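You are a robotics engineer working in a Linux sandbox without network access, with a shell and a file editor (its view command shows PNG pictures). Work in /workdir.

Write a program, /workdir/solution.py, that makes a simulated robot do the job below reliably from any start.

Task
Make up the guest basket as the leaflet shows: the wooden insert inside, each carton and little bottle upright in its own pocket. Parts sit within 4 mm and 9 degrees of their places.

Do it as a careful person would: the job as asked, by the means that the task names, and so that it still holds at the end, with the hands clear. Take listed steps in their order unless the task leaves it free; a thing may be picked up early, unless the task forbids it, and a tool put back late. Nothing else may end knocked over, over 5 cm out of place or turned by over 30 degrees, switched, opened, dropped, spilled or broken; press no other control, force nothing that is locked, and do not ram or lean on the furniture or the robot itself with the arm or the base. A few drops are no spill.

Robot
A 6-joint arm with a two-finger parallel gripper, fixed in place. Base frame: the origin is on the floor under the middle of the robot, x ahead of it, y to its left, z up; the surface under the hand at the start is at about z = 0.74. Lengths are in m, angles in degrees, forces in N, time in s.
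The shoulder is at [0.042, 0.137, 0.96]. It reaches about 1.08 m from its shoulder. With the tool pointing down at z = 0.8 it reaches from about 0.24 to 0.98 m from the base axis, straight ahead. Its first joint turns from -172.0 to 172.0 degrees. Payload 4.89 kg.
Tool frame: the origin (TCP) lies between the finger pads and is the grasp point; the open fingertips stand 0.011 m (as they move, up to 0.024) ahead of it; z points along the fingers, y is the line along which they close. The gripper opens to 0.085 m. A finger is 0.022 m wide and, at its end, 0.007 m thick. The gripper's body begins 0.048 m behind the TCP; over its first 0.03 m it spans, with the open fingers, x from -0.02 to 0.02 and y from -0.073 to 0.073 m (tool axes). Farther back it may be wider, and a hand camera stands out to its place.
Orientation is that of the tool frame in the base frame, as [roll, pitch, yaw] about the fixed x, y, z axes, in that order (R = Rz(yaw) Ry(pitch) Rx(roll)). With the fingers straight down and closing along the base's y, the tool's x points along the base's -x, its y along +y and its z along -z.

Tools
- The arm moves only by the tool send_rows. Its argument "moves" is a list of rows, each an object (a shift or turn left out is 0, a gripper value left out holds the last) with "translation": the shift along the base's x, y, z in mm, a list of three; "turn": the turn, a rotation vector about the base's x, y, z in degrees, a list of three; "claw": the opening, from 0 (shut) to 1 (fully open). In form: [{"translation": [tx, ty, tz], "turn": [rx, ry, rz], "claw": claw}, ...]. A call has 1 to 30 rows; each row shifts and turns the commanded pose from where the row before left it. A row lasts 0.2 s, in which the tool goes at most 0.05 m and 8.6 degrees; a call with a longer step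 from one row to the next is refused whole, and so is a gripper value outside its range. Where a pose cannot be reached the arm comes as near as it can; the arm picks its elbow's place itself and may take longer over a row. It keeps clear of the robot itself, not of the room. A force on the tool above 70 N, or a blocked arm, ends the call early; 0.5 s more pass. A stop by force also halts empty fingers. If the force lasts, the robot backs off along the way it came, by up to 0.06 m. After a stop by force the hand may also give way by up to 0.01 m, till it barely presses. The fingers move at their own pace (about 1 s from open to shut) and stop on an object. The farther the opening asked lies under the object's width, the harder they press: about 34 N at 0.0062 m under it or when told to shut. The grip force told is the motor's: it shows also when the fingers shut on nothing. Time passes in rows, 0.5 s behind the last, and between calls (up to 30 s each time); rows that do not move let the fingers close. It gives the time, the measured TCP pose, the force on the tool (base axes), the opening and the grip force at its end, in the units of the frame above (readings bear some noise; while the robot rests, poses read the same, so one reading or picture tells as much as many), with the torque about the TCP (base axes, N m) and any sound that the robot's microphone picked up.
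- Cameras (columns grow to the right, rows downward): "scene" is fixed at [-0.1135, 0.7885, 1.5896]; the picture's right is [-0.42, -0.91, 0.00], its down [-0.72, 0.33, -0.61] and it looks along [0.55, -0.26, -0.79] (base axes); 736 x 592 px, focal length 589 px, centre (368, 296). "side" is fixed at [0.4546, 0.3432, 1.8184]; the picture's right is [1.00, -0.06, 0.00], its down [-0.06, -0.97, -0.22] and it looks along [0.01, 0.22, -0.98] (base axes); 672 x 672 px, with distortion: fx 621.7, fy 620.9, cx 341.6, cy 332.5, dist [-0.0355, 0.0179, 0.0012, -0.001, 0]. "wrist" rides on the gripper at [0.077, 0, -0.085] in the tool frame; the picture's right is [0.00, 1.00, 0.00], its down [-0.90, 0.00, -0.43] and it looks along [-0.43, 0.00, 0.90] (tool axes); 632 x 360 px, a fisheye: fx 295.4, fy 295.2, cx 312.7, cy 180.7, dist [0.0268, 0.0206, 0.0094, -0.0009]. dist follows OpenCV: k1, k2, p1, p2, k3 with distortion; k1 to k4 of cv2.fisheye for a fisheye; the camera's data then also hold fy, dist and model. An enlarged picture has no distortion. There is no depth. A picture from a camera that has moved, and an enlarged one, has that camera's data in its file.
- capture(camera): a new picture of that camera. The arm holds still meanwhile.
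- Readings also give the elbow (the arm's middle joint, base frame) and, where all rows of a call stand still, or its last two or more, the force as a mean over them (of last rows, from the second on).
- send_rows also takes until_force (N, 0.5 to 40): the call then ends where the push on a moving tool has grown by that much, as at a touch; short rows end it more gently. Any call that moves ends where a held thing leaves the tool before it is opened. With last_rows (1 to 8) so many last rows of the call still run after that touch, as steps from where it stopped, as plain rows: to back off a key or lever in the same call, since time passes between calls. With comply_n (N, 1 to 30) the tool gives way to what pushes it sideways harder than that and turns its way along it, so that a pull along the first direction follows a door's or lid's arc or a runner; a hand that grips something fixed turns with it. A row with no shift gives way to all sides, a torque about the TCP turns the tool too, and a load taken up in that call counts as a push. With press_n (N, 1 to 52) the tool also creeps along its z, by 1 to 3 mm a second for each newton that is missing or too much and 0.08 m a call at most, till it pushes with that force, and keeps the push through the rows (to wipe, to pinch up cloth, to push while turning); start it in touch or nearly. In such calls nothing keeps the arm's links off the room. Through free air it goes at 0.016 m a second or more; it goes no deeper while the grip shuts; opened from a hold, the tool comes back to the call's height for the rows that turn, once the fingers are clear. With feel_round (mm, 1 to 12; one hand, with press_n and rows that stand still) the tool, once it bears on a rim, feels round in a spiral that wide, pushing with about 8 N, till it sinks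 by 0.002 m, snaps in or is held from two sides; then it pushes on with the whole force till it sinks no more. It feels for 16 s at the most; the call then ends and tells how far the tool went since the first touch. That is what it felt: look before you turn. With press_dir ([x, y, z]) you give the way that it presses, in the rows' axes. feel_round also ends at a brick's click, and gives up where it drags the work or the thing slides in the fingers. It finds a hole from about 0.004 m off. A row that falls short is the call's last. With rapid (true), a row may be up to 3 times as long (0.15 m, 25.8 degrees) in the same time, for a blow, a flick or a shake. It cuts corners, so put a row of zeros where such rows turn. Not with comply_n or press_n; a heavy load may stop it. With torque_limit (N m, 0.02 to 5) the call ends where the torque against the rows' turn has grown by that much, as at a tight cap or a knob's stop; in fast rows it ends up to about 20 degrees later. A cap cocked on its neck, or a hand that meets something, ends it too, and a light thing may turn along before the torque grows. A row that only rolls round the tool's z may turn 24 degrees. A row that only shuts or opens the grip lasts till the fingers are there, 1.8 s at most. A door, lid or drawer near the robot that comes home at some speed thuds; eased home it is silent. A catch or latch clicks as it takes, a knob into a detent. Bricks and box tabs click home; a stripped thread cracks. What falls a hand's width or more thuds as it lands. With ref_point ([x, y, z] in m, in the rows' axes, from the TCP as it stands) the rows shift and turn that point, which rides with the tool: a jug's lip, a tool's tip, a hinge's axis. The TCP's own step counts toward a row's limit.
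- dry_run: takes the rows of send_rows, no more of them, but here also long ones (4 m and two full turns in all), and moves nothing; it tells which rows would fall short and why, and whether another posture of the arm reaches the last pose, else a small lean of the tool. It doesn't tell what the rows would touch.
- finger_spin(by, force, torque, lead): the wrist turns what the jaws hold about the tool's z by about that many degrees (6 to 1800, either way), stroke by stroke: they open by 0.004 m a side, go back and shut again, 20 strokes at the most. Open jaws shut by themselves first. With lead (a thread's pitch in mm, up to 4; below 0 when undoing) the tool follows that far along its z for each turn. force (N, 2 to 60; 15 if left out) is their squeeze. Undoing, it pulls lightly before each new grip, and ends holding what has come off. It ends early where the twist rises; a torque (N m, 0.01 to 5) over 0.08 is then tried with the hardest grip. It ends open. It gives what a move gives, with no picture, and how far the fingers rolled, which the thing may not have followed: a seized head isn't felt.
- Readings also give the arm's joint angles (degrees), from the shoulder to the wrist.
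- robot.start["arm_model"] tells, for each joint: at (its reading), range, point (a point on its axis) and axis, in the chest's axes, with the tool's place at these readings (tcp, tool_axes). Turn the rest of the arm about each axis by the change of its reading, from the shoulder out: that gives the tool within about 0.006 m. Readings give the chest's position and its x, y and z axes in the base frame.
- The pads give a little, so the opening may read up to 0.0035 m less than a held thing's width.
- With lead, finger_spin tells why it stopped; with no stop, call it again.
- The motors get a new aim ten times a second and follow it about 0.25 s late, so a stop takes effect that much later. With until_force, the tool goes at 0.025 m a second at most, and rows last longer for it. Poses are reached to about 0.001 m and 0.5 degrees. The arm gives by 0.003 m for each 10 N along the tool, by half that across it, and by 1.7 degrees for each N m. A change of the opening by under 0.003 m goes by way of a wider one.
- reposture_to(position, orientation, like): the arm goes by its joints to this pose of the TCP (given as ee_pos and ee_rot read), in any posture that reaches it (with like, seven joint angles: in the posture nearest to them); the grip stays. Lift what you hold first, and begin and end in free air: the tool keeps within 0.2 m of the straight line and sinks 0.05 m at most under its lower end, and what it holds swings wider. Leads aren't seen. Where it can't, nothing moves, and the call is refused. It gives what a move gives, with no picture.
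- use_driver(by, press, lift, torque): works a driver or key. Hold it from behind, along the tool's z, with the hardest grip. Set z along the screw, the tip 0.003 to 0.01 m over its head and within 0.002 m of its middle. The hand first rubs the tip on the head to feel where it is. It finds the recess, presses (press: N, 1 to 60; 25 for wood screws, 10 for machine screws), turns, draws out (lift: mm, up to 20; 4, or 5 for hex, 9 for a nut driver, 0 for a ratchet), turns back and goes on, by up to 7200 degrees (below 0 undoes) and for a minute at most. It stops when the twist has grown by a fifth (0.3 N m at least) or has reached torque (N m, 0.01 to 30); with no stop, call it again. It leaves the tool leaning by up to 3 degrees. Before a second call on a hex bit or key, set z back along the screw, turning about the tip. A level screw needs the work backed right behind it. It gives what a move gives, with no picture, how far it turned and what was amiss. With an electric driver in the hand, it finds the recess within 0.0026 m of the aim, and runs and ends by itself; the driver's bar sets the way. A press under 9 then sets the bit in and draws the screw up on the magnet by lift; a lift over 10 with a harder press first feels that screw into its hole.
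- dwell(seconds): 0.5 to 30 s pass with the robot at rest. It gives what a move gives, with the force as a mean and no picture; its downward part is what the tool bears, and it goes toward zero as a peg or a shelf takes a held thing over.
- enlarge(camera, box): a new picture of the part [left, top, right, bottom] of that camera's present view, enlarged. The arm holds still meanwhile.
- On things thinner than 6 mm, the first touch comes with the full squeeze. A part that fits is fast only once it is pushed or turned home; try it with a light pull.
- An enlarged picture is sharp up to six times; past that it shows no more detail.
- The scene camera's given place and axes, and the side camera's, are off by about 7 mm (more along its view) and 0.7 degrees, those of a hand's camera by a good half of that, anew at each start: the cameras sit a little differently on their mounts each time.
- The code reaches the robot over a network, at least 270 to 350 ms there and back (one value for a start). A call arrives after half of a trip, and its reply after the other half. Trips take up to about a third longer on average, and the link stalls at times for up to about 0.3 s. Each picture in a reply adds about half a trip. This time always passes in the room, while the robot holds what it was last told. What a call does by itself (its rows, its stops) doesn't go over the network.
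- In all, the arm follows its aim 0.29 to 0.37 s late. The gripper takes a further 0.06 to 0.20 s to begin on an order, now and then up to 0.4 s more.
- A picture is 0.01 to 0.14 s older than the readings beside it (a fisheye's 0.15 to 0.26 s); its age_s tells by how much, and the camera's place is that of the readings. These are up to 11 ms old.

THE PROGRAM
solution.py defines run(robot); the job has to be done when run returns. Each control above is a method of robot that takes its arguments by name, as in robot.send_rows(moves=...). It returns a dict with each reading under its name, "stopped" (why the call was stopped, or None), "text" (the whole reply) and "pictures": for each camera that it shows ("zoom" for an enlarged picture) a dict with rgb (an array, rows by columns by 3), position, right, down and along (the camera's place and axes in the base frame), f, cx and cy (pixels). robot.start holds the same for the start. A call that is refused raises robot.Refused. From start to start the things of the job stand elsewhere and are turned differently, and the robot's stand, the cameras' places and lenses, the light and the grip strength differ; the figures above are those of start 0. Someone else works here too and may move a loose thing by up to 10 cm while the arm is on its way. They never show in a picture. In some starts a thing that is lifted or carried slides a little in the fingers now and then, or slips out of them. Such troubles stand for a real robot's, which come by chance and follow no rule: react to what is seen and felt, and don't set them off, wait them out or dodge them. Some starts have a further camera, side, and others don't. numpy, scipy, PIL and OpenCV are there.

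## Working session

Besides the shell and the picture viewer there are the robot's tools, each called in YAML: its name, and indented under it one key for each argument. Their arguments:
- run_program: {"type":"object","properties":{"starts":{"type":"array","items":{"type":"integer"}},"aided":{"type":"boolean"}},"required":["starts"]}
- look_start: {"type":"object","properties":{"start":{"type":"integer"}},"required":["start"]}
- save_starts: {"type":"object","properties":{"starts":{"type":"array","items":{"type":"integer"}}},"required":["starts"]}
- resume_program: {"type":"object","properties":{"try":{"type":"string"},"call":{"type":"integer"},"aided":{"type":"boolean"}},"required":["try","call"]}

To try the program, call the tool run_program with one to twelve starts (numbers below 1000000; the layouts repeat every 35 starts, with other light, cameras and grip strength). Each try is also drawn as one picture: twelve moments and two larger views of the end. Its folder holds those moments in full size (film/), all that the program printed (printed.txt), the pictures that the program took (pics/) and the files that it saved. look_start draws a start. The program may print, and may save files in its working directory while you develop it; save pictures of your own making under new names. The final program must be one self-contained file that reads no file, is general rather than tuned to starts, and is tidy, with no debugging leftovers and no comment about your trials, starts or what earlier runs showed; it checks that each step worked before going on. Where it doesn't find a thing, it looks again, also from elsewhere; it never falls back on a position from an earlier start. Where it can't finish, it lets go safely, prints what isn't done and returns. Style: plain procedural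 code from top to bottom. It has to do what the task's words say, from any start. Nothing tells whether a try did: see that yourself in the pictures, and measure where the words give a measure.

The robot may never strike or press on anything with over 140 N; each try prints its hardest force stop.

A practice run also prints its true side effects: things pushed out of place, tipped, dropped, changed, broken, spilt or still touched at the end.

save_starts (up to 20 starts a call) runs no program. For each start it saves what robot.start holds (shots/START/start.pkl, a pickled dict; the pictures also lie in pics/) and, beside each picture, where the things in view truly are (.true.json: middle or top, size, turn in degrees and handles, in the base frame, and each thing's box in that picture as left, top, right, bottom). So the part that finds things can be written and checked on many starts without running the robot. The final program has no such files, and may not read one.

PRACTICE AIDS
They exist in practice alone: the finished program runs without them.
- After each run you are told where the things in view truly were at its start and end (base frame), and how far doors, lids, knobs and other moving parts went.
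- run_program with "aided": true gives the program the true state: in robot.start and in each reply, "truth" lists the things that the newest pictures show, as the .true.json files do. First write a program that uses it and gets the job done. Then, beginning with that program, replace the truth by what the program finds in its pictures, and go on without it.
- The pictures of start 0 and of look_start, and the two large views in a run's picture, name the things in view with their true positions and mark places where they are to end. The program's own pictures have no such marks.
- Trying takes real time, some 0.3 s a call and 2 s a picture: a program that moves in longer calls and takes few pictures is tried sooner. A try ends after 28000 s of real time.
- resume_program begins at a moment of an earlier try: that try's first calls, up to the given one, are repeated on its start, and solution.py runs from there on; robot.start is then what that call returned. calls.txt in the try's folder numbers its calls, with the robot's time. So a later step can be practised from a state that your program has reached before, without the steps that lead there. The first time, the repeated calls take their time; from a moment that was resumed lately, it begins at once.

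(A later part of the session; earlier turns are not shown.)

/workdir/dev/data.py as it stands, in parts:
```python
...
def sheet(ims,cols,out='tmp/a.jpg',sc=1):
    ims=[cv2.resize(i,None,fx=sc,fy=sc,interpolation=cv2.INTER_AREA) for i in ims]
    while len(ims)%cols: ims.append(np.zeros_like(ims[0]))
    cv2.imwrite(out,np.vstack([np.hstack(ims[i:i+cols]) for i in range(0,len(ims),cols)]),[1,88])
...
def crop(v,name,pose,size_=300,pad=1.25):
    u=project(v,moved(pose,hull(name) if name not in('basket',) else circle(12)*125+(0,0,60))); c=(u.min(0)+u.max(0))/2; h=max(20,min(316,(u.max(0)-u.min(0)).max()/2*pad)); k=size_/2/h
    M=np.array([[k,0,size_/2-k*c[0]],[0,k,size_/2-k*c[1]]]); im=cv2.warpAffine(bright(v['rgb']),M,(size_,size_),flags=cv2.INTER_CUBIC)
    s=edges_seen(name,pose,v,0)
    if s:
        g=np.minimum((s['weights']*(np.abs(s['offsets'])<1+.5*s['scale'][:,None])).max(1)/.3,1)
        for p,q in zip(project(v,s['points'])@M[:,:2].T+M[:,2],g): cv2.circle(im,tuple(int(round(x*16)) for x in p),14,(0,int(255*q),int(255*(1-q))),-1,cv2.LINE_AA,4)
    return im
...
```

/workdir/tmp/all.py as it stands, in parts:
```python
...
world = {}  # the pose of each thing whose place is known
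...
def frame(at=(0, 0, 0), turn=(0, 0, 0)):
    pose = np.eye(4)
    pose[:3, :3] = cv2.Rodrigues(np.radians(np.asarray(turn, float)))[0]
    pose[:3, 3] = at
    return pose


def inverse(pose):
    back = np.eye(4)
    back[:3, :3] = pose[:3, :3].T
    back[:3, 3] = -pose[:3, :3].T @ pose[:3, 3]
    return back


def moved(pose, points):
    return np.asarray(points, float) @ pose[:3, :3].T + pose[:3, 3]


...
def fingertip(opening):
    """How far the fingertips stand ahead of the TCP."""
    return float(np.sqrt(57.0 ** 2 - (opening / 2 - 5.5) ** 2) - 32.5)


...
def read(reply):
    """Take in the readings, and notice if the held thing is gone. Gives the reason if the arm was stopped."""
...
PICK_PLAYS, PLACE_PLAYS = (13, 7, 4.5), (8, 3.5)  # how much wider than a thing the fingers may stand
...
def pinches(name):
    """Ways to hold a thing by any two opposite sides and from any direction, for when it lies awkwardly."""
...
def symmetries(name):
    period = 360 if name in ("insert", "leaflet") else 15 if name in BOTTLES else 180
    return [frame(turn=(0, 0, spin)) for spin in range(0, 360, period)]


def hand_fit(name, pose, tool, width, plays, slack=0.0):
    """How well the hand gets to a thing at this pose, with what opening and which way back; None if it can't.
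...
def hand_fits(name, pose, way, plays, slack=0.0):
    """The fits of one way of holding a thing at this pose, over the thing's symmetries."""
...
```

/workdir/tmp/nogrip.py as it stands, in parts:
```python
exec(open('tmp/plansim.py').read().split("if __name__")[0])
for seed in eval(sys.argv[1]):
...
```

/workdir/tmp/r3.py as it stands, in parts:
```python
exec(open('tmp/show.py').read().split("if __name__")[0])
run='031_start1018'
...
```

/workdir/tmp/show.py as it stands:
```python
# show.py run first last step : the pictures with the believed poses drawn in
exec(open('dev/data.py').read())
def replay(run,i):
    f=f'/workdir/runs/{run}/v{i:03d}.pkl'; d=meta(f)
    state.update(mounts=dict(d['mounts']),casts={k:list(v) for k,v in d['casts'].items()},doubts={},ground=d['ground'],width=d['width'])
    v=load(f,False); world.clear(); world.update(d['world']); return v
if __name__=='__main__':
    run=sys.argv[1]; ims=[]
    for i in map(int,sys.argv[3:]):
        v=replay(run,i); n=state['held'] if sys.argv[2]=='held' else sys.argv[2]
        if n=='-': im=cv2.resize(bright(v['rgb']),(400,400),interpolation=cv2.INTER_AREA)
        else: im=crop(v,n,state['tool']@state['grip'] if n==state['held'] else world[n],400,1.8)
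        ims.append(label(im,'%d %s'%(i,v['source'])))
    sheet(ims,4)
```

run_program:
  starts: [12,13,14,15,16,17,18,19,20,21,22,23]
  aided: true

```text
start 12: the program ran to its end; ended at 857 s after 398 calls; force stops 0; side effects: none; picture: runs/036_start12/film.png
truly, at the start (base frame, m): guest basket middle [0.582, 0.536, 0.784], turned -134.0 degrees; wooden insert middle [0.487, 0.754, 0.773], turned -47.0 degrees; guest soap carton middle [0.727, 0.178, 0.766], turned -130.0 degrees; shower cap carton middle [0.564, 0.327, 0.776], turned -65.0 degrees; dental kit carton middle [0.731, 0.298, 0.748], turned 42.0 degrees; comb carton middle [0.789, 0.336, 0.748], turned 46.0 degrees; guest shampoo miniature middle [0.377, 0.682, 0.767], turned -11.0 degrees; guest conditioner miniature middle [0.39, 0.466, 0.767], turned -100.0 degrees; guest bath gel miniature middle [0.316, 0.674, 0.767], turned 139.0 degrees; guest lotion miniature middle [0.493, 0.91, 0.767], turned 119.0 degrees
truly, at the end (base frame, m): guest basket middle [0.584, 0.537, 0.784], turned -133.0 degrees; wooden insert middle [0.587, 0.536, 0.778], turned -133.0 degrees; guest soap carton middle [0.623, 0.558, 0.775], turned -133.0 degrees; shower cap carton middle [0.568, 0.498, 0.785], turned 47.0 degrees; dental kit carton middle [0.637, 0.52, 0.845], turned 47.0 degrees; comb carton middle [0.608, 0.49, 0.845], turned -133.0 degrees; guest shampoo miniature middle [0.6, 0.587, 0.776], turned -11.0 degrees; guest conditioner miniature middle [0.563, 0.58, 0.776], turned -114.0 degrees; guest bath gel miniature middle [0.541, 0.557, 0.776], turned 126.0 degrees; guest lotion miniature middle [0.537, 0.517, 0.776], turned 58.0 degrees; leaflet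 middle [0.744, 0.814, 0.873], turned -45.0 degrees
The guest basket is made up.

start 13: the program ran to its end; ended at 1094 s after 515 calls; force stops 0; side effects: none; picture: runs/036_start13/film.png
truly, at the start (base frame, m): guest basket middle [0.391, 0.586, 0.784], turned -43.0 degrees; wooden insert middle [0.283, 0.804, 0.773], turned -134.0 degrees; guest soap carton middle [0.693, 0.534, 0.766], turned -127.0 degrees; shower cap carton middle [0.644, 0.618, 0.776], turned -47.0 degrees; dental kit carton middle [0.468, 0.305, 0.748], turned 33.0 degrees; comb carton middle [0.63, 0.414, 0.748], turned 27.0 degrees; guest shampoo miniature middle [0.176, 0.93, 0.767], turned -39.0 degrees; guest conditioner miniature middle [0.06, 0.714, 0.767], turned 147.0 degrees; guest bath gel miniature middle [0.09, 0.79, 0.767], turned 37.0 degrees; guest lotion miniature middle [0.227, 0.91, 0.767], turned 80.0 degrees
truly, at the end (base frame, m): guest basket middle [0.391, 0.588, 0.784], turned -43.0 degrees; wooden insert middle [0.39, 0.588, 0.778], turned -43.0 degrees; guest soap carton middle [0.368, 0.625, 0.775], turned -43.0 degrees; shower cap carton middle [0.428, 0.569, 0.785], turned -43.0 degrees; dental kit carton middle [0.406, 0.638, 0.845], turned -43.0 degrees; comb carton middle [0.438, 0.609, 0.845], turned -43.0 degrees; guest shampoo miniature middle [0.339, 0.602, 0.776], turned -92.0 degrees; guest conditioner miniature middle [0.346, 0.564, 0.776], turned 65.0 degrees; guest bath gel miniature middle [0.368, 0.542, 0.776], turned -172.0 degrees; guest lotion miniature middle [0.408, 0.538, 0.776], turned 75.0 degrees
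The guest basket is made up.

start 14: the program ran to its end; ended at 937 s after 435 calls; force stops 0; side effects: none; picture: runs/036_start14/film.png
truly, at the start (base frame, m): guest basket middle [0.469, 0.509, 0.784], turned -135.0 degrees; wooden insert middle [0.291, 0.703, 0.773], turned -67.0 degrees; guest soap carton middle [0.592, 0.645, 0.766], turned -93.0 degrees; shower cap carton middle [0.712, 0.542, 0.776], turned 108.0 degrees; dental kit carton middle [0.607, 0.261, 0.748], turned 29.0 degrees; comb carton middle [0.68, 0.41, 0.748], turned 73.0 degrees; guest shampoo miniature middle [0.176, 0.624, 0.767], turned -131.0 degrees; guest conditioner miniature middle [0.273, 0.414, 0.767], turned 119.0 degrees; guest bath gel miniature middle [0.387, 0.357, 0.767], turned -149.0 degrees; guest lotion miniature middle [0.142, 0.765, 0.767], turned -28.0 degrees
truly, at the end (base frame, m): guest basket middle [0.467, 0.51, 0.784], turned -136.0 degrees; wooden insert middle [0.468, 0.511, 0.778], turned -137.0 degrees; guest soap carton middle [0.506, 0.53, 0.775], turned -137.0 degrees; shower cap carton middle [0.447, 0.474, 0.785], turned 43.0 degrees; dental kit carton middle [0.518, 0.491, 0.845], turned 43.0 degrees; comb carton middle [0.486, 0.463, 0.845], turned -137.0 degrees; guest shampoo miniature middle [0.486, 0.561, 0.776], turned -78.0 degrees; guest conditioner miniature middle [0.447, 0.557, 0.776], turned -102.0 degrees; guest bath gel miniature middle [0.423, 0.535, 0.776], turned -144.0 degrees; guest lotion miniature middle [0.417, 0.495, 0.776], turned -35.0 degrees
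The guest basket is made up.

start 15: the program ran to its end; ended at 831 s after 413 calls; force stops 0; side effects: none; picture: runs/036_start15/film.png
truly, at the start (base frame, m): guest basket middle [0.552, 0.544, 0.784], turned 46.0 degrees; wooden insert middle [0.399, 0.764, 0.773], turned -33.0 degrees; guest soap carton middle [0.752, 0.569, 0.766], turned -29.0 degrees; shower cap carton middle [0.805, 0.404, 0.776], turned 50.0 degrees; dental kit carton middle [0.656, 0.251, 0.748], turned 73.0 degrees; comb carton middle [0.737, 0.361, 0.748], turned 48.0 degrees; guest shampoo miniature middle [0.317, 0.56, 0.767], turned 9.0 degrees; guest conditioner miniature middle [0.187, 0.797, 0.767], turned 64.0 degrees; guest bath gel miniature middle [0.346, 0.618, 0.767], turned -126.0 degrees; guest lotion miniature middle [0.199, 0.651, 0.767], turned 165.0 degrees
truly, at the end (base frame, m): guest basket middle [0.551, 0.545, 0.784], turned 46.0 degrees; wooden insert middle [0.55, 0.545, 0.778], turned -135.0 degrees; guest soap carton middle [0.587, 0.566, 0.775], turned 45.0 degrees; shower cap carton middle [0.53, 0.508, 0.785], turned 45.0 degrees; dental kit carton middle [0.6, 0.527, 0.845], turned 45.0 degrees; comb carton middle [0.57, 0.498, 0.845], turned 45.0 degrees; guest shampoo miniature middle [0.566, 0.596, 0.776], turned 116.0 degrees; guest conditioner miniature middle [0.528, 0.59, 0.776], turned -128.0 degrees; guest bath gel miniature middle [0.505, 0.568, 0.776], turned -128.0 degrees; guest lotion miniature middle [0.5, 0.528, 0.776], turned 172.0 degrees
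The guest basket is made up.

start 16: the program ran to its end; ended at 970 s after 480 calls; force stops 0; side effects: none; picture: runs/036_start16/film.png
truly, at the start (base frame, m): guest basket middle [0.609, 0.583, 0.784], turned 43.0 degrees; wooden insert middle [0.433, 0.863, 0.773], turned 31.0 degrees; guest soap carton middle [0.793, 0.448, 0.766], turned -121.0 degrees; shower cap carton middle [0.886, 0.445, 0.776], turned 70.0 degrees; dental kit carton middle [0.646, 0.288, 0.748], turned 71.0 degrees; comb carton middle [0.739, 0.384, 0.748], turned 41.0 degrees; guest shampoo miniature middle [0.32, 0.727, 0.767], turned -137.0 degrees; guest conditioner miniature middle [0.228, 0.858, 0.767], turned 159.0 degrees; guest bath gel miniature middle [0.412, 0.596, 0.767], turned -102.0 degrees; guest lotion miniature middle [0.451, 0.648, 0.767], turned 65.0 degrees
truly, at the end (base frame, m): guest basket middle [0.609, 0.583, 0.784], turned 43.0 degrees; wooden insert middle [0.609, 0.584, 0.778], turned 42.0 degrees; guest soap carton middle [0.571, 0.566, 0.775], turned -138.0 degrees; shower cap carton middle [0.631, 0.621, 0.785], turned -137.0 degrees; dental kit carton middle [0.559, 0.604, 0.845], turned -138.0 degrees; comb carton middle [0.592, 0.633, 0.845], turned 42.0 degrees; guest shampoo miniature middle [0.589, 0.535, 0.776], turned -9.0 degrees; guest conditioner miniature middle [0.629, 0.539, 0.776], turned 86.0 degrees; guest bath gel miniature middle [0.653, 0.56, 0.776], turned -133.0 degrees; guest lotion miniature middle [0.66, 0.598, 0.776], turned 16.0 degrees
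The guest basket is made up.

start 17: the program ran to its end; ended at 1078 s after 503 calls; force stops 0; side effects: none; picture: runs/036_start17/film.png
truly, at the start (base frame, m): guest basket middle [0.551, 0.542, 0.784], turned -45.0 degrees; wooden insert middle [0.128, 0.782, 0.773], turned 60.0 degrees; guest soap carton middle [0.604, 0.726, 0.766], turned -71.0 degrees; shower cap carton middle [0.829, 0.476, 0.776], turned 36.0 degrees; dental kit carton middle [0.614, 0.255, 0.748], turned 72.0 degrees; comb carton middle [0.719, 0.341, 0.748], turned 41.0 degrees; guest shampoo miniature middle [0.442, 0.679, 0.767], turned -64.0 degrees; guest conditioner miniature middle [0.377, 0.775, 0.767], turned -29.0 degrees; guest bath gel miniature middle [0.461, 0.379, 0.767], turned 55.0 degrees; guest lotion miniature middle [0.321, 0.61, 0.767], turned 53.0 degrees
truly, at the end (base frame, m): guest basket middle [0.551, 0.543, 0.784], turned -45.0 degrees; wooden insert middle [0.551, 0.543, 0.778], turned -45.0 degrees; guest soap carton middle [0.531, 0.581, 0.775], turned 135.0 degrees; shower cap carton middle [0.589, 0.522, 0.785], turned -45.0 degrees; dental kit carton middle [0.568, 0.593, 0.845], turned -45.0 degrees; comb carton middle [0.599, 0.562, 0.845], turned -45.0 degrees; guest shampoo miniature middle [0.501, 0.559, 0.776], turned -136.0 degrees; guest conditioner miniature middle [0.506, 0.52, 0.776], turned 120.0 degrees; guest bath gel miniature middle [0.53, 0.497, 0.776], turned 6.0 degrees; guest lotion miniature middle [0.568, 0.493, 0.776], turned -146.0 degrees; leaflet middle [0.771, 0.77, 0.873], turned -45.0 degrees
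The guest basket is made up.

start 18: the program ran to its end; ended at 773 s after 325 calls; force stops 0; side effects: none; picture: runs/036_start18/film.png
truly, at the start (base frame, m): guest basket middle [0.503, 0.704, 0.784], turned -42.0 degrees; wooden insert middle [0.364, 0.909, 0.773], turned -45.0 degrees; guest soap carton middle [0.731, 0.553, 0.766], turned 6.0 degrees; shower cap carton middle [0.617, 0.355, 0.776], turned 65.0 degrees; dental kit carton middle [0.623, 0.469, 0.748], turned 49.0 degrees; comb carton middle [0.671, 0.512, 0.748], turned 48.0 degrees; guest shampoo miniature middle [0.208, 0.735, 0.767], turned 23.0 degrees; guest conditioner miniature middle [0.204, 0.904, 0.767], turned 87.0 degrees; guest bath gel miniature middle [0.358, 0.589, 0.767], turned 18.0 degrees; guest lotion miniature middle [0.289, 0.739, 0.767], turned -74.0 degrees
truly, at the end (base frame, m): guest basket middle [0.504, 0.705, 0.784], turned -41.0 degrees; wooden insert middle [0.506, 0.706, 0.778], turned -42.0 degrees; guest soap carton middle [0.483, 0.743, 0.775], turned 139.0 degrees; shower cap carton middle [0.559, 0.708, 0.785], turned -38.0 degrees; dental kit carton middle [0.623, 0.469, 0.748], turned 49.0 degrees; comb carton middle [0.671, 0.512, 0.748], turned 48.0 degrees; guest shampoo miniature middle [0.455, 0.72, 0.776], turned -104.0 degrees; guest conditioner miniature middle [0.461, 0.681, 0.776], turned 87.0 degrees; guest bath gel miniature middle [0.485, 0.66, 0.776], turned 179.0 degrees; guest lotion miniature middle [0.526, 0.657, 0.776], turned 118.0 degrees
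Not in place: shower cap, dental kit, comb

start 19: the program ran to its end; ended at 1146 s after 579 calls; force stops 0; side effects: none; picture: runs/036_start19/film.png
truly, at the start (base frame, m): guest basket middle [0.355, 0.539, 0.784], turned -135.0 degrees; wooden insert middle [0.161, 0.866, 0.773], turned 80.0 degrees; guest soap carton middle [0.818, 0.599, 0.766], turned 26.0 degrees; shower cap carton middle [0.498, 0.346, 0.776], turned -148.0 degrees; dental kit carton middle [0.55, 0.401, 0.748], turned 50.0 degrees; comb carton middle [0.689, 0.492, 0.748], turned 29.0 degrees; guest shampoo miniature middle [0.434, 0.726, 0.767], turned 23.0 degrees; guest conditioner miniature middle [0.181, 0.623, 0.767], turned -175.0 degrees; guest bath gel miniature middle [0.238, 0.704, 0.767], turned -132.0 degrees; guest lotion miniature middle [0.108, 0.528, 0.767], turned 118.0 degrees
truly, at the end (base frame, m): guest basket middle [0.357, 0.537, 0.784], turned -135.0 degrees; wooden insert middle [0.357, 0.537, 0.778], turned 45.0 degrees; guest soap carton middle [0.319, 0.516, 0.775], turned 45.0 degrees; shower cap carton middle [0.378, 0.574, 0.785], turned -135.0 degrees; dental kit carton middle [0.308, 0.554, 0.845], turned -135.0 degrees; comb carton middle [0.337, 0.585, 0.845], turned -135.0 degrees; guest shampoo miniature middle [0.341, 0.487, 0.776], turned 16.0 degrees; guest conditioner miniature middle [0.38, 0.492, 0.776], turned 152.0 degrees; guest bath gel miniature middle [0.402, 0.515, 0.776], turned 25.0 degrees; guest lotion miniature middle [0.407, 0.553, 0.776], turned 3.0 degrees
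The guest basket is made up.

start 20: the program ran to its end; ended at 781 s after 371 calls; force stops 0; side effects: none; picture: runs/036_start20/film.png
truly, at the start (base frame, m): guest basket middle [0.306, 0.471, 0.784], turned 128.0 degrees; wooden insert middle [0.369, 0.783, 0.773], turned 114.0 degrees; guest soap carton middle [0.739, 0.545, 0.766], turned 24.0 degrees; shower cap carton middle [0.427, 0.268, 0.776], turned -124.0 degrees; dental kit carton middle [0.537, 0.318, 0.748], turned 48.0 degrees; comb carton middle [0.682, 0.448, 0.748], turned 42.0 degrees; guest shampoo miniature middle [0.195, 0.749, 0.767], turned 71.0 degrees; guest conditioner miniature middle [0.145, 0.587, 0.767], turned 58.0 degrees; guest bath gel miniature middle [0.424, 0.338, 0.767], turned 38.0 degrees; guest lotion miniature middle [0.157, 0.831, 0.767], turned 60.0 degrees
truly, at the end (base frame, m): guest basket middle [0.308, 0.472, 0.784], turned 127.0 degrees; wooden insert middle [0.307, 0.473, 0.778], turned -53.0 degrees; guest soap carton middle [0.291, 0.513, 0.775], turned 127.0 degrees; shower cap carton middle [0.341, 0.447, 0.785], turned -53.0 degrees; dental kit carton middle [0.333, 0.52, 0.845], turned -53.0 degrees; comb carton middle [0.357, 0.485, 0.845], turned -53.0 degrees; guest shampoo miniature middle [0.259, 0.497, 0.776], turned 96.0 degrees; guest conditioner miniature middle [0.26, 0.457, 0.776], turned 165.0 degrees; guest bath gel miniature middle [0.279, 0.431, 0.776], turned 55.0 degrees; guest lotion miniature middle [0.316, 0.42, 0.776], turned -43.0 degrees
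The guest basket is made up.

start 21: the program ran to its end; ended at 862 s after 412 calls; force stops 0; side effects: none; picture: runs/036_start21/film.png
truly, at the start (base frame, m): guest basket middle [0.528, 0.662, 0.784], turned 26.0 degrees; wooden insert middle [0.41, 0.904, 0.773], turned -52.0 degrees; guest soap carton middle [0.736, 0.588, 0.766], turned -156.0 degrees; shower cap carton middle [0.974, 0.529, 0.776], turned 13.0 degrees; dental kit carton middle [0.606, 0.351, 0.748], turned 31.0 degrees; comb carton middle [0.771, 0.449, 0.748], turned 83.0 degrees; guest shampoo miniature middle [0.294, 0.599, 0.767], turned -101.0 degrees; guest conditioner miniature middle [0.246, 0.926, 0.767], turned -83.0 degrees; guest bath gel miniature middle [0.264, 0.682, 0.767], turned 141.0 degrees; guest lotion miniature middle [0.203, 0.779, 0.767], turned -36.0 degrees
truly, at the end (base frame, m): guest basket middle [0.527, 0.662, 0.784], turned 25.0 degrees; wooden insert middle [0.525, 0.663, 0.778], turned 25.0 degrees; guest soap carton middle [0.484, 0.657, 0.775], turned 25.0 degrees; shower cap carton middle [0.559, 0.692, 0.785], turned 25.0 degrees; dental kit carton middle [0.485, 0.697, 0.845], turned 25.0 degrees; comb carton middle [0.523, 0.715, 0.845], turned 25.0 degrees; guest shampoo miniature middle [0.492, 0.622, 0.776], turned 13.0 degrees; guest conditioner miniature middle [0.532, 0.613, 0.776], turned -130.0 degrees; guest bath gel miniature middle [0.561, 0.626, 0.776], turned 110.0 degrees; guest lotion miniature middle [0.578, 0.66, 0.776], turned -44.0 degrees
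The guest basket is made up.

start 22: the program ran to its end; ended at 937 s after 422 calls; force stops 0; side effects: none; picture: runs/036_start22/film.png
truly, at the start (base frame, m): guest basket middle [0.698, 0.098, 0.784], turned -92.0 degrees; wooden insert middle [0.705, 0.321, 0.773], turned -89.0 degrees; guest soap carton middle [0.909, -0.122, 0.766], turned -26.0 degrees; shower cap carton middle [0.798, -0.162, 0.776], turned 43.0 degrees; dental kit carton middle [0.472, -0.147, 0.748], turned -34.0 degrees; comb carton middle [0.627, -0.171, 0.748], turned 32.0 degrees; guest shampoo miniature middle [0.466, 0.419, 0.767], turned 8.0 degrees; guest conditioner miniature middle [0.577, 0.47, 0.767], turned 92.0 degrees; guest bath gel miniature middle [0.468, 0.494, 0.767], turned -134.0 degrees; guest lotion miniature middle [0.521, 0.137, 0.767], turned 108.0 degrees
truly, at the end (base frame, m): guest basket middle [0.703, 0.104, 0.784], turned -93.0 degrees; wooden insert middle [0.703, 0.106, 0.778], turned -91.0 degrees; guest soap carton middle [0.715, 0.147, 0.775], turned 89.0 degrees; shower cap carton middle [0.715, 0.064, 0.785], turned -91.0 degrees; dental kit carton middle [0.751, 0.128, 0.845], turned -92.0 degrees; comb carton middle [0.751, 0.085, 0.845], turned 89.0 degrees; guest shampoo miniature middle [0.68, 0.153, 0.776], turned 123.0 degrees; guest conditioner miniature middle [0.654, 0.122, 0.776], turned 91.0 degrees; guest bath gel miniature middle [0.654, 0.091, 0.776], turned 111.0 degrees; guest lotion miniature middle [0.678, 0.059, 0.776], turned -125.0 degrees; leaflet middle [0.95, 0.192, 0.873], turned -90.0 degrees
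The guest basket is made up.

start 23: the program ran to its end; ended at 741 s after 358 calls; force stops 0; side effects: none; picture: runs/036_start23/film.png
truly, at the start (base frame, m): guest basket middle [0.515, 0.566, 0.784], turned -50.0 degrees; wooden insert middle [0.371, 0.781, 0.773], turned 146.0 degrees; guest soap carton middle [0.661, 0.643, 0.766], turned -27.0 degrees; shower cap carton middle [0.749, 0.551, 0.776], turned 173.0 degrees; dental kit carton middle [0.532, 0.238, 0.748], turned 46.0 degrees; comb carton middle [0.67, 0.338, 0.748], turned 30.0 degrees; guest shampoo miniature middle [0.183, 0.792, 0.767], turned -164.0 degrees; guest conditioner miniature middle [0.325, 0.537, 0.767], turned 172.0 degrees; guest bath gel miniature middle [0.116, 0.762, 0.767], turned -44.0 degrees; guest lotion miniature middle [0.122, 0.536, 0.767], turned 88.0 degrees
truly, at the end (base frame, m): guest basket middle [0.517, 0.566, 0.784], turned -50.0 degrees; wooden insert middle [0.517, 0.566, 0.778], turned -49.0 degrees; guest soap carton middle [0.499, 0.605, 0.775], turned -49.0 degrees; shower cap carton middle [0.552, 0.543, 0.785], turned 130.0 degrees; dental kit carton middle [0.539, 0.615, 0.845], turned -49.0 degrees; comb carton middle [0.567, 0.582, 0.845], turned -47.0 degrees; guest shampoo miniature middle [0.469, 0.587, 0.776], turned 65.0 degrees; guest conditioner miniature middle [0.471, 0.548, 0.776], turned -46.0 degrees; guest bath gel miniature middle [0.491, 0.522, 0.776], turned -2.0 degrees; guest lotion miniature middle [0.529, 0.515, 0.776], turned -17.0 degrees
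The guest basket is made up.
```

```bash
cd /workdir; grep -c "!! DROPPED" runs/036_*/log.txt | tr '\n' ' '; echo; grep -n "INJECT shower" -B3 -A400 runs/036_start18/log.txt | grep -v -E "observe (comb|dental|shampoo|cond|bath|lotion|soap|basket|insert)" | cut -c1-160 | head -60
```

```text
runs/036_start12/log.txt:6 runs/036_start13/log.txt:9 runs/036_start14/log.txt:6 runs/036_start15/log.txt:6 runs/036_start16/log.txt:8 runs/036_start17/log.txt:11 runs/036_start18/log.txt:5 runs/036_start19/log.txt:7 runs/036_start20/log.txt:7 runs/036_start21/log.txt:5 runs/036_start22/log.txt:7 runs/036_start23/log.txt:5 
214-[595.8 285 105] take shower cap True opening 18.1
215-[595.8 285 105] lower shower cap 20.7 340.62 0
216-[601.7 286 105] !! SLID shower cap [ 1.3 24.7 93.8]
217:[601.7 286 105] !! INJECT shower cap 19 21
218-[603.4 287 105] !! DROPPED shower cap [543.6 688.3 928.8]
219-[603.4 287 105] !! TRAVEL failed in lower [544.1 688.  929.6]
220-[603.4 287 105] next shower cap True 1.5
221-[611.4 292 109]    observe shower cap r 0.78 sh 0.97   err [-0.7  0.4  0.7] tilt 68.8/71 <search #133
222-[611.4 292 109] next shower cap True 2.0
223-[611.4 292 120] plan NONE
224-[611.4 292 130] plan NONE
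225-[611.4 292 140] plan NONE
226-[611.4 292 150] plan NONE
227-[611.4 292 160] plan NONE
228-[611.4 292 160] next shower cap True 5.5
229-[650.9 297 163]    observe shower cap r 0.73 sh 0.96   err [-0.6  0.4 -0.2] tilt 69.9/71 <search #136
230-[650.9 297 163] next shower cap True 6.0
231-[650.9 297 174] plan NONE
232-[650.9 297 184] plan NONE
233-[650.9 297 193] plan NONE
234-[650.9 297 203] plan NONE
235-[650.9 297 213] plan NONE
236-[650.9 297 213] next shower cap True 9.5
237-[687.9 302 216]    observe shower cap r 0.74 sh 0.97   err [-0.3  0.4 -0.3] tilt 69.8/71 <search #139
238-[687.9 302 216] next shower cap True 10.0
239-[687.9 302 227] plan NONE
240-[687.9 302 237] plan NONE
241-[687.9 302 247] plan NONE
242-[687.9 302 257] plan NONE
243-[687.9 302 267] plan NONE
244-[687.9 302 267] next shower cap True 13.5
245-[725.0 307 269]    observe shower cap r 0.00 sh 1.00    <search #142
246-[750.4 320 279]    observe shower cap r 0.76 sh 0.92   err [-0.  -0.5  0.2] tilt 70.1/71 <search #149
251-[772.3 325 280]    observe shower cap r 0.81 sh 1.00  change 1.6mm 1.2deg err [-0.2 -0.5  1.7] tilt 69.4/71 <inspect #152
257-[772.3 325 281] END {'insert': [2.5, 0.2], 'shampoo': [0.8, 0.0], 'conditioner': [0.5, 0.0], 'bath gel': [0.6, 0.0], 'lotion': [0.8, 0.0], 'soap': [1.2, 0.1
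```

View /workdir/runs/036_start18/film.png

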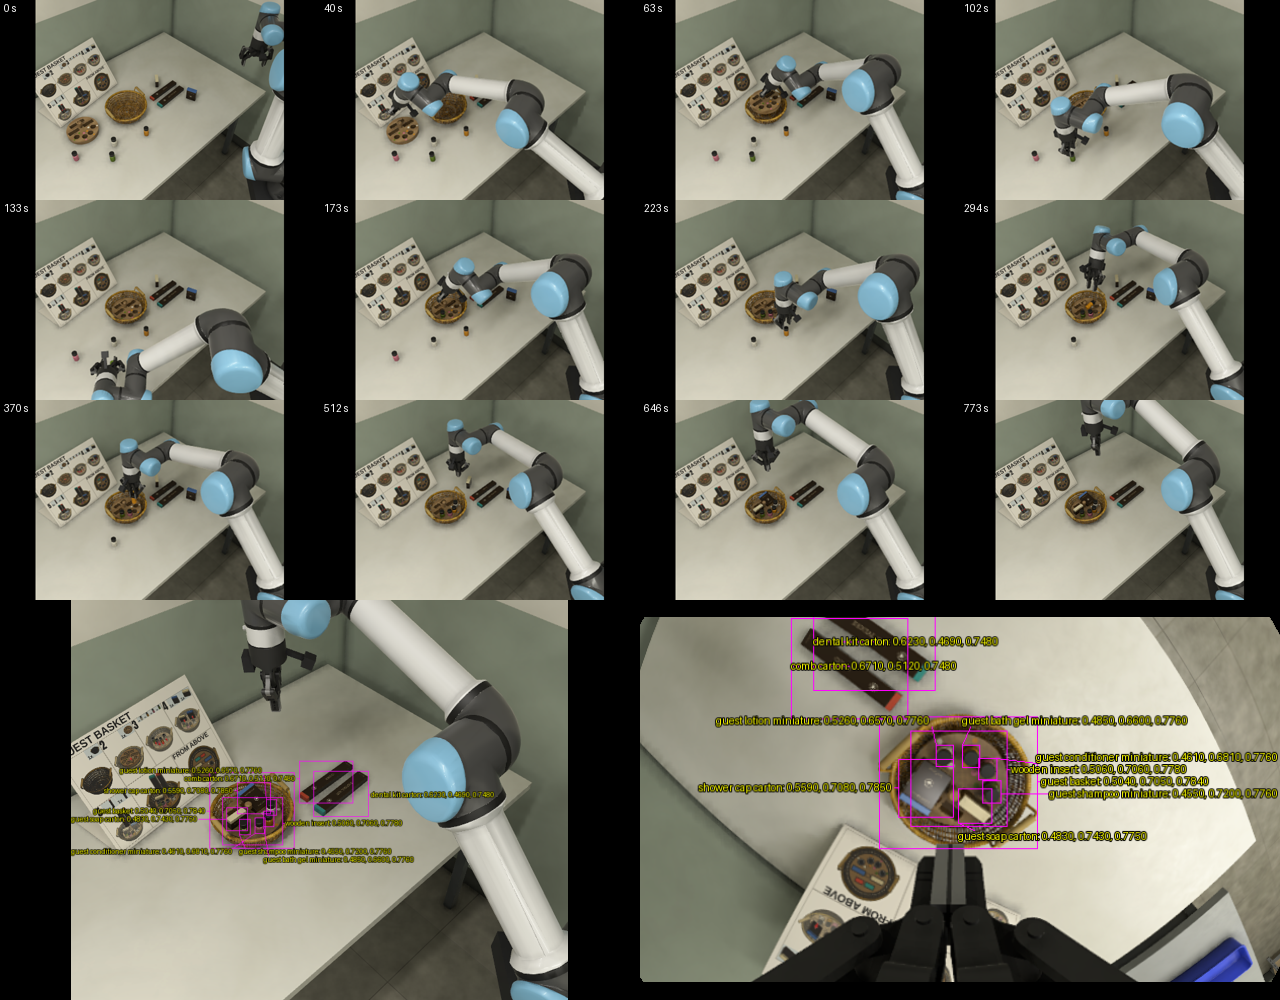

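```bash
cd /workdir && export OMP_NUM_THREADS=1 OPENBLAS_NUM_THREADS=1 && cat > tmp/r5.py <<'E'
exec(open('tmp/show.py').read().split("if __name__")[0])
run='036_start18'; name='shower cap'
vs=[replay(run,i) for i in (150,151,152)]
print(inverse(world['insert'])@world[name])
sheet([crop(v,name,world[name],500,2.6) for v in vs],3)
pose=world[name]; rng=np.random.default_rng(1)
print({k.__name__:sum(bool(hand_fits(name,pose,w,PICK_PLAYS)) for w in k(name)) for k in (grasps,pinches,skewed)})
for amp in (0,10,20):
    n=0;best=[]
    for rep in range(6):
      for cost,width,g in pinches(name):
        ax=g[:3,:3]@(rng.uniform(-1,1,3)*(amp,25,amp))
        tip=moved(g,(0,0,fingertip(width)-6))
        g2=frame(tip,ax)@frame(-tip)@g
        for s in symmetries(name):
            f=hand_fit(name,pose@s,pose@s@g2,width+amp/5,PICK_PLAYS)
            if f: best.append((round(f['cost']+cost,1),width,np.round(ax)))
    print(amp,len(best),sorted(best,key=lambda b:b[0])[:4])
E
timeout 550 python3 -u tmp/r5.py; cat tmp/nogrip.py
```

```text
[[-1.    0.01 -0.07 41.42]
 [-0.07 -0.34  0.94  2.83]
 [-0.01  0.94  0.34 27.95]
 [ 0.    0.    0.    1.  ]]
{'grasps': 0, 'pinches': 0, 'skewed': 1}
0 0 []
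10 8 [(np.float64(4.5), np.float64(53.7), array([10.,  6., -9.])), (np.float64(5.4), np.float64(71.8), array([  9.,  -4., -17.])), (np.float64(5.5), np.float64(71.8), array([-11.,  -3.,  18.])), (np.float64(5.8), np.float64(71.8), array([-7.,  3., 22.]))]
20 39 [(np.float64(3.7), np.float64(53.7), array([ 19.,  11., -16.])), (np.float64(3.8), np.float64(53.7), array([ 15.,  14., -15.])), (np.float64(3.9), np.float64(53.7), array([ 12.,  14., -17.])), (np.float64(4.3), np.float64(53.7), array([-22.,  14., -14.]))]
exec(open('tmp/plansim.py').read().split("if __name__")[0])
for seed in eval(sys.argv[1]):
    name,lay,rng=setup(seed); start=world[name]; res=[]
    for kind in (grasps,pinches,skewed):
        n=0
        for way in kind(name):
            n+=bool(hand_fits(name,start,way,PICK_PLAYS))
            if n>=3: break
        res.append(n)
        if n>=3: break
    p=middle(name,start); pts=moved(start,hull(name)); near=min((gap_to(o,q,pts),o) for o,q in world.items() if o!=name)
    print(seed,'NO ' if not sum(res) else 'few' if max(res)<3 else 'ok ',lay,name,'r%d'%size((p-AXIS)[:2]),'%.1f %s'%near,res,flush=True)
```

View /workdir/tmp/a.jpg

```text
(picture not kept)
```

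```bash
cd /workdir && export OMP_NUM_THREADS=1 OPENBLAS_NUM_THREADS=1 && cat tmp/plansim.py && mkdir -p old/v11 && cp src/*.py old/v11/ && (timeout 500 python3 -u tmp/nogrip.py "range(0,250)" > tmp/ng_a.txt & timeout 500 python3 -u tmp/nogrip.py "range(250,500)" > tmp/ng_b.txt; wait); cat tmp/ng_a.txt tmp/ng_b.txt | wc -l; grep -h -v " ok " tmp/ng_a.txt tmp/ng_b.txt
```

```text
exec(open('dev/data.py').read())
W=pickle.load(open('tmp/worlds.pkl','rb')); ORDER=sum(STEPS,[])
def setup(seed):
    rng=np.random.default_rng(seed); lay=sorted(W)[seed%len(W)]
    world.clear(); world.update(W[lay][0]); state.update(ground=W[lay][1],held=None); failures.clear(); weighed.clear()
    if 'stopped_at' in globals(): stopped_at.clear()
    name=ORDER[rng.integers(1,9)]
    for n in ORDER[:ORDER.index(name)]:
        world[n]=min(home_goals(n),key=lambda g:g[0])[1] if n=='insert' else home(n)
    a=middle(name,world.pop(name)); b=world['basket'][:3,3]
    while True:
        p=a+(b-a)*rng.uniform(0,1)+rng.normal(size=3)*50; p[2]=TABLE
        R=resting(name); rest=R[1] if name in BOTTLES or is_long(name) or rng.random()<.7 else R[rng.integers(len(R))]
        pose=frame(p,(0,0,rng.uniform(0,360)))@rest
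        if gap(moved(pose,hull(name)))<1 or size((p-b)[:2])<105: continue
        way=unit(np.cross(pose[:3,2],UP))*rng.choice([-1,1])
        if name in BOTTLES:
            for _ in range(rng.integers(0,100)):
                if gap(moved(shifted(pose,way*2),hull(name)))<.3: break
                pose=shifted(pose,way*2)
        world[name]=pose
        if size((p-AXIS)[:2])<980: return name,lay,rng
def play(name,rng):
    out=[]
    for k in range(6):
        t=time.process_time(); plan=plan_next(name,True) or plan_clearing(name,True); t=time.process_time()-t
        if not plan: return out+['NONE(%.0fs)'%t],False
        n=plan['name']
        if plan['homeward']: return out+['home(%.0fs)'%t],True
        out.append('%s%dmm/%d>%d(%.0fs)'%('' if n==name else n+':',size(middle(n,world[n])-middle(n,plan['goal'])),lean(world[n]),lean(plan['goal']),t))
        c=plan['goal'][:3,3]
        world[n]=frame(c+np.r_[rng.normal(size=2)*.7,0],(0,0,rng.normal()))@frame(-c)@plan['goal']
    return out,False
if __name__=='__main__':
    for seed in eval(sys.argv[1]):
        name,lay,rng=setup(seed); p=middle(name,world[name]); g=gap(moved(world[name],hull(name)),skip=(name,))
        out,ok=play(name,rng)
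        print(seed,'OK ' if ok else 'BAD',lay,name,'r%d gap%d'%(size((p-AXIS)[:2]),g),*out,flush=True)
500
37 few 2 conditioner r852 0.6 basket [0, 0, 2]
69 NO  34 shampoo r670 1.0 basket [0, 0, 0]
129 few 24 soap r951 20.0 basket [0, 0, 2]
139 few 34 lotion r621 0.4 basket [0, 1, 0]
160 NO  20 shampoo r589 0.8 basket [0, 0, 0]
161 NO  21 comb r890 4.7 basket [0, 0, 0]
180 NO  5 conditioner r829 1.6 basket [0, 0, 0]
200 NO  25 shampoo r565 0.5 shower cap [0, 0, 0]
219 few 9 conditioner r995 11.6 bath gel [0, 0, 2]
366 NO  16 shampoo r814 1.2 basket [0, 0, 0]
376 few 26 bath gel r630 0.5 basket [0, 2, 0]
389 few 4 conditioner r670 1.6 basket [0, 1, 0]
421 few 1 conditioner r672 1.1 basket [0, 2, 0]
```

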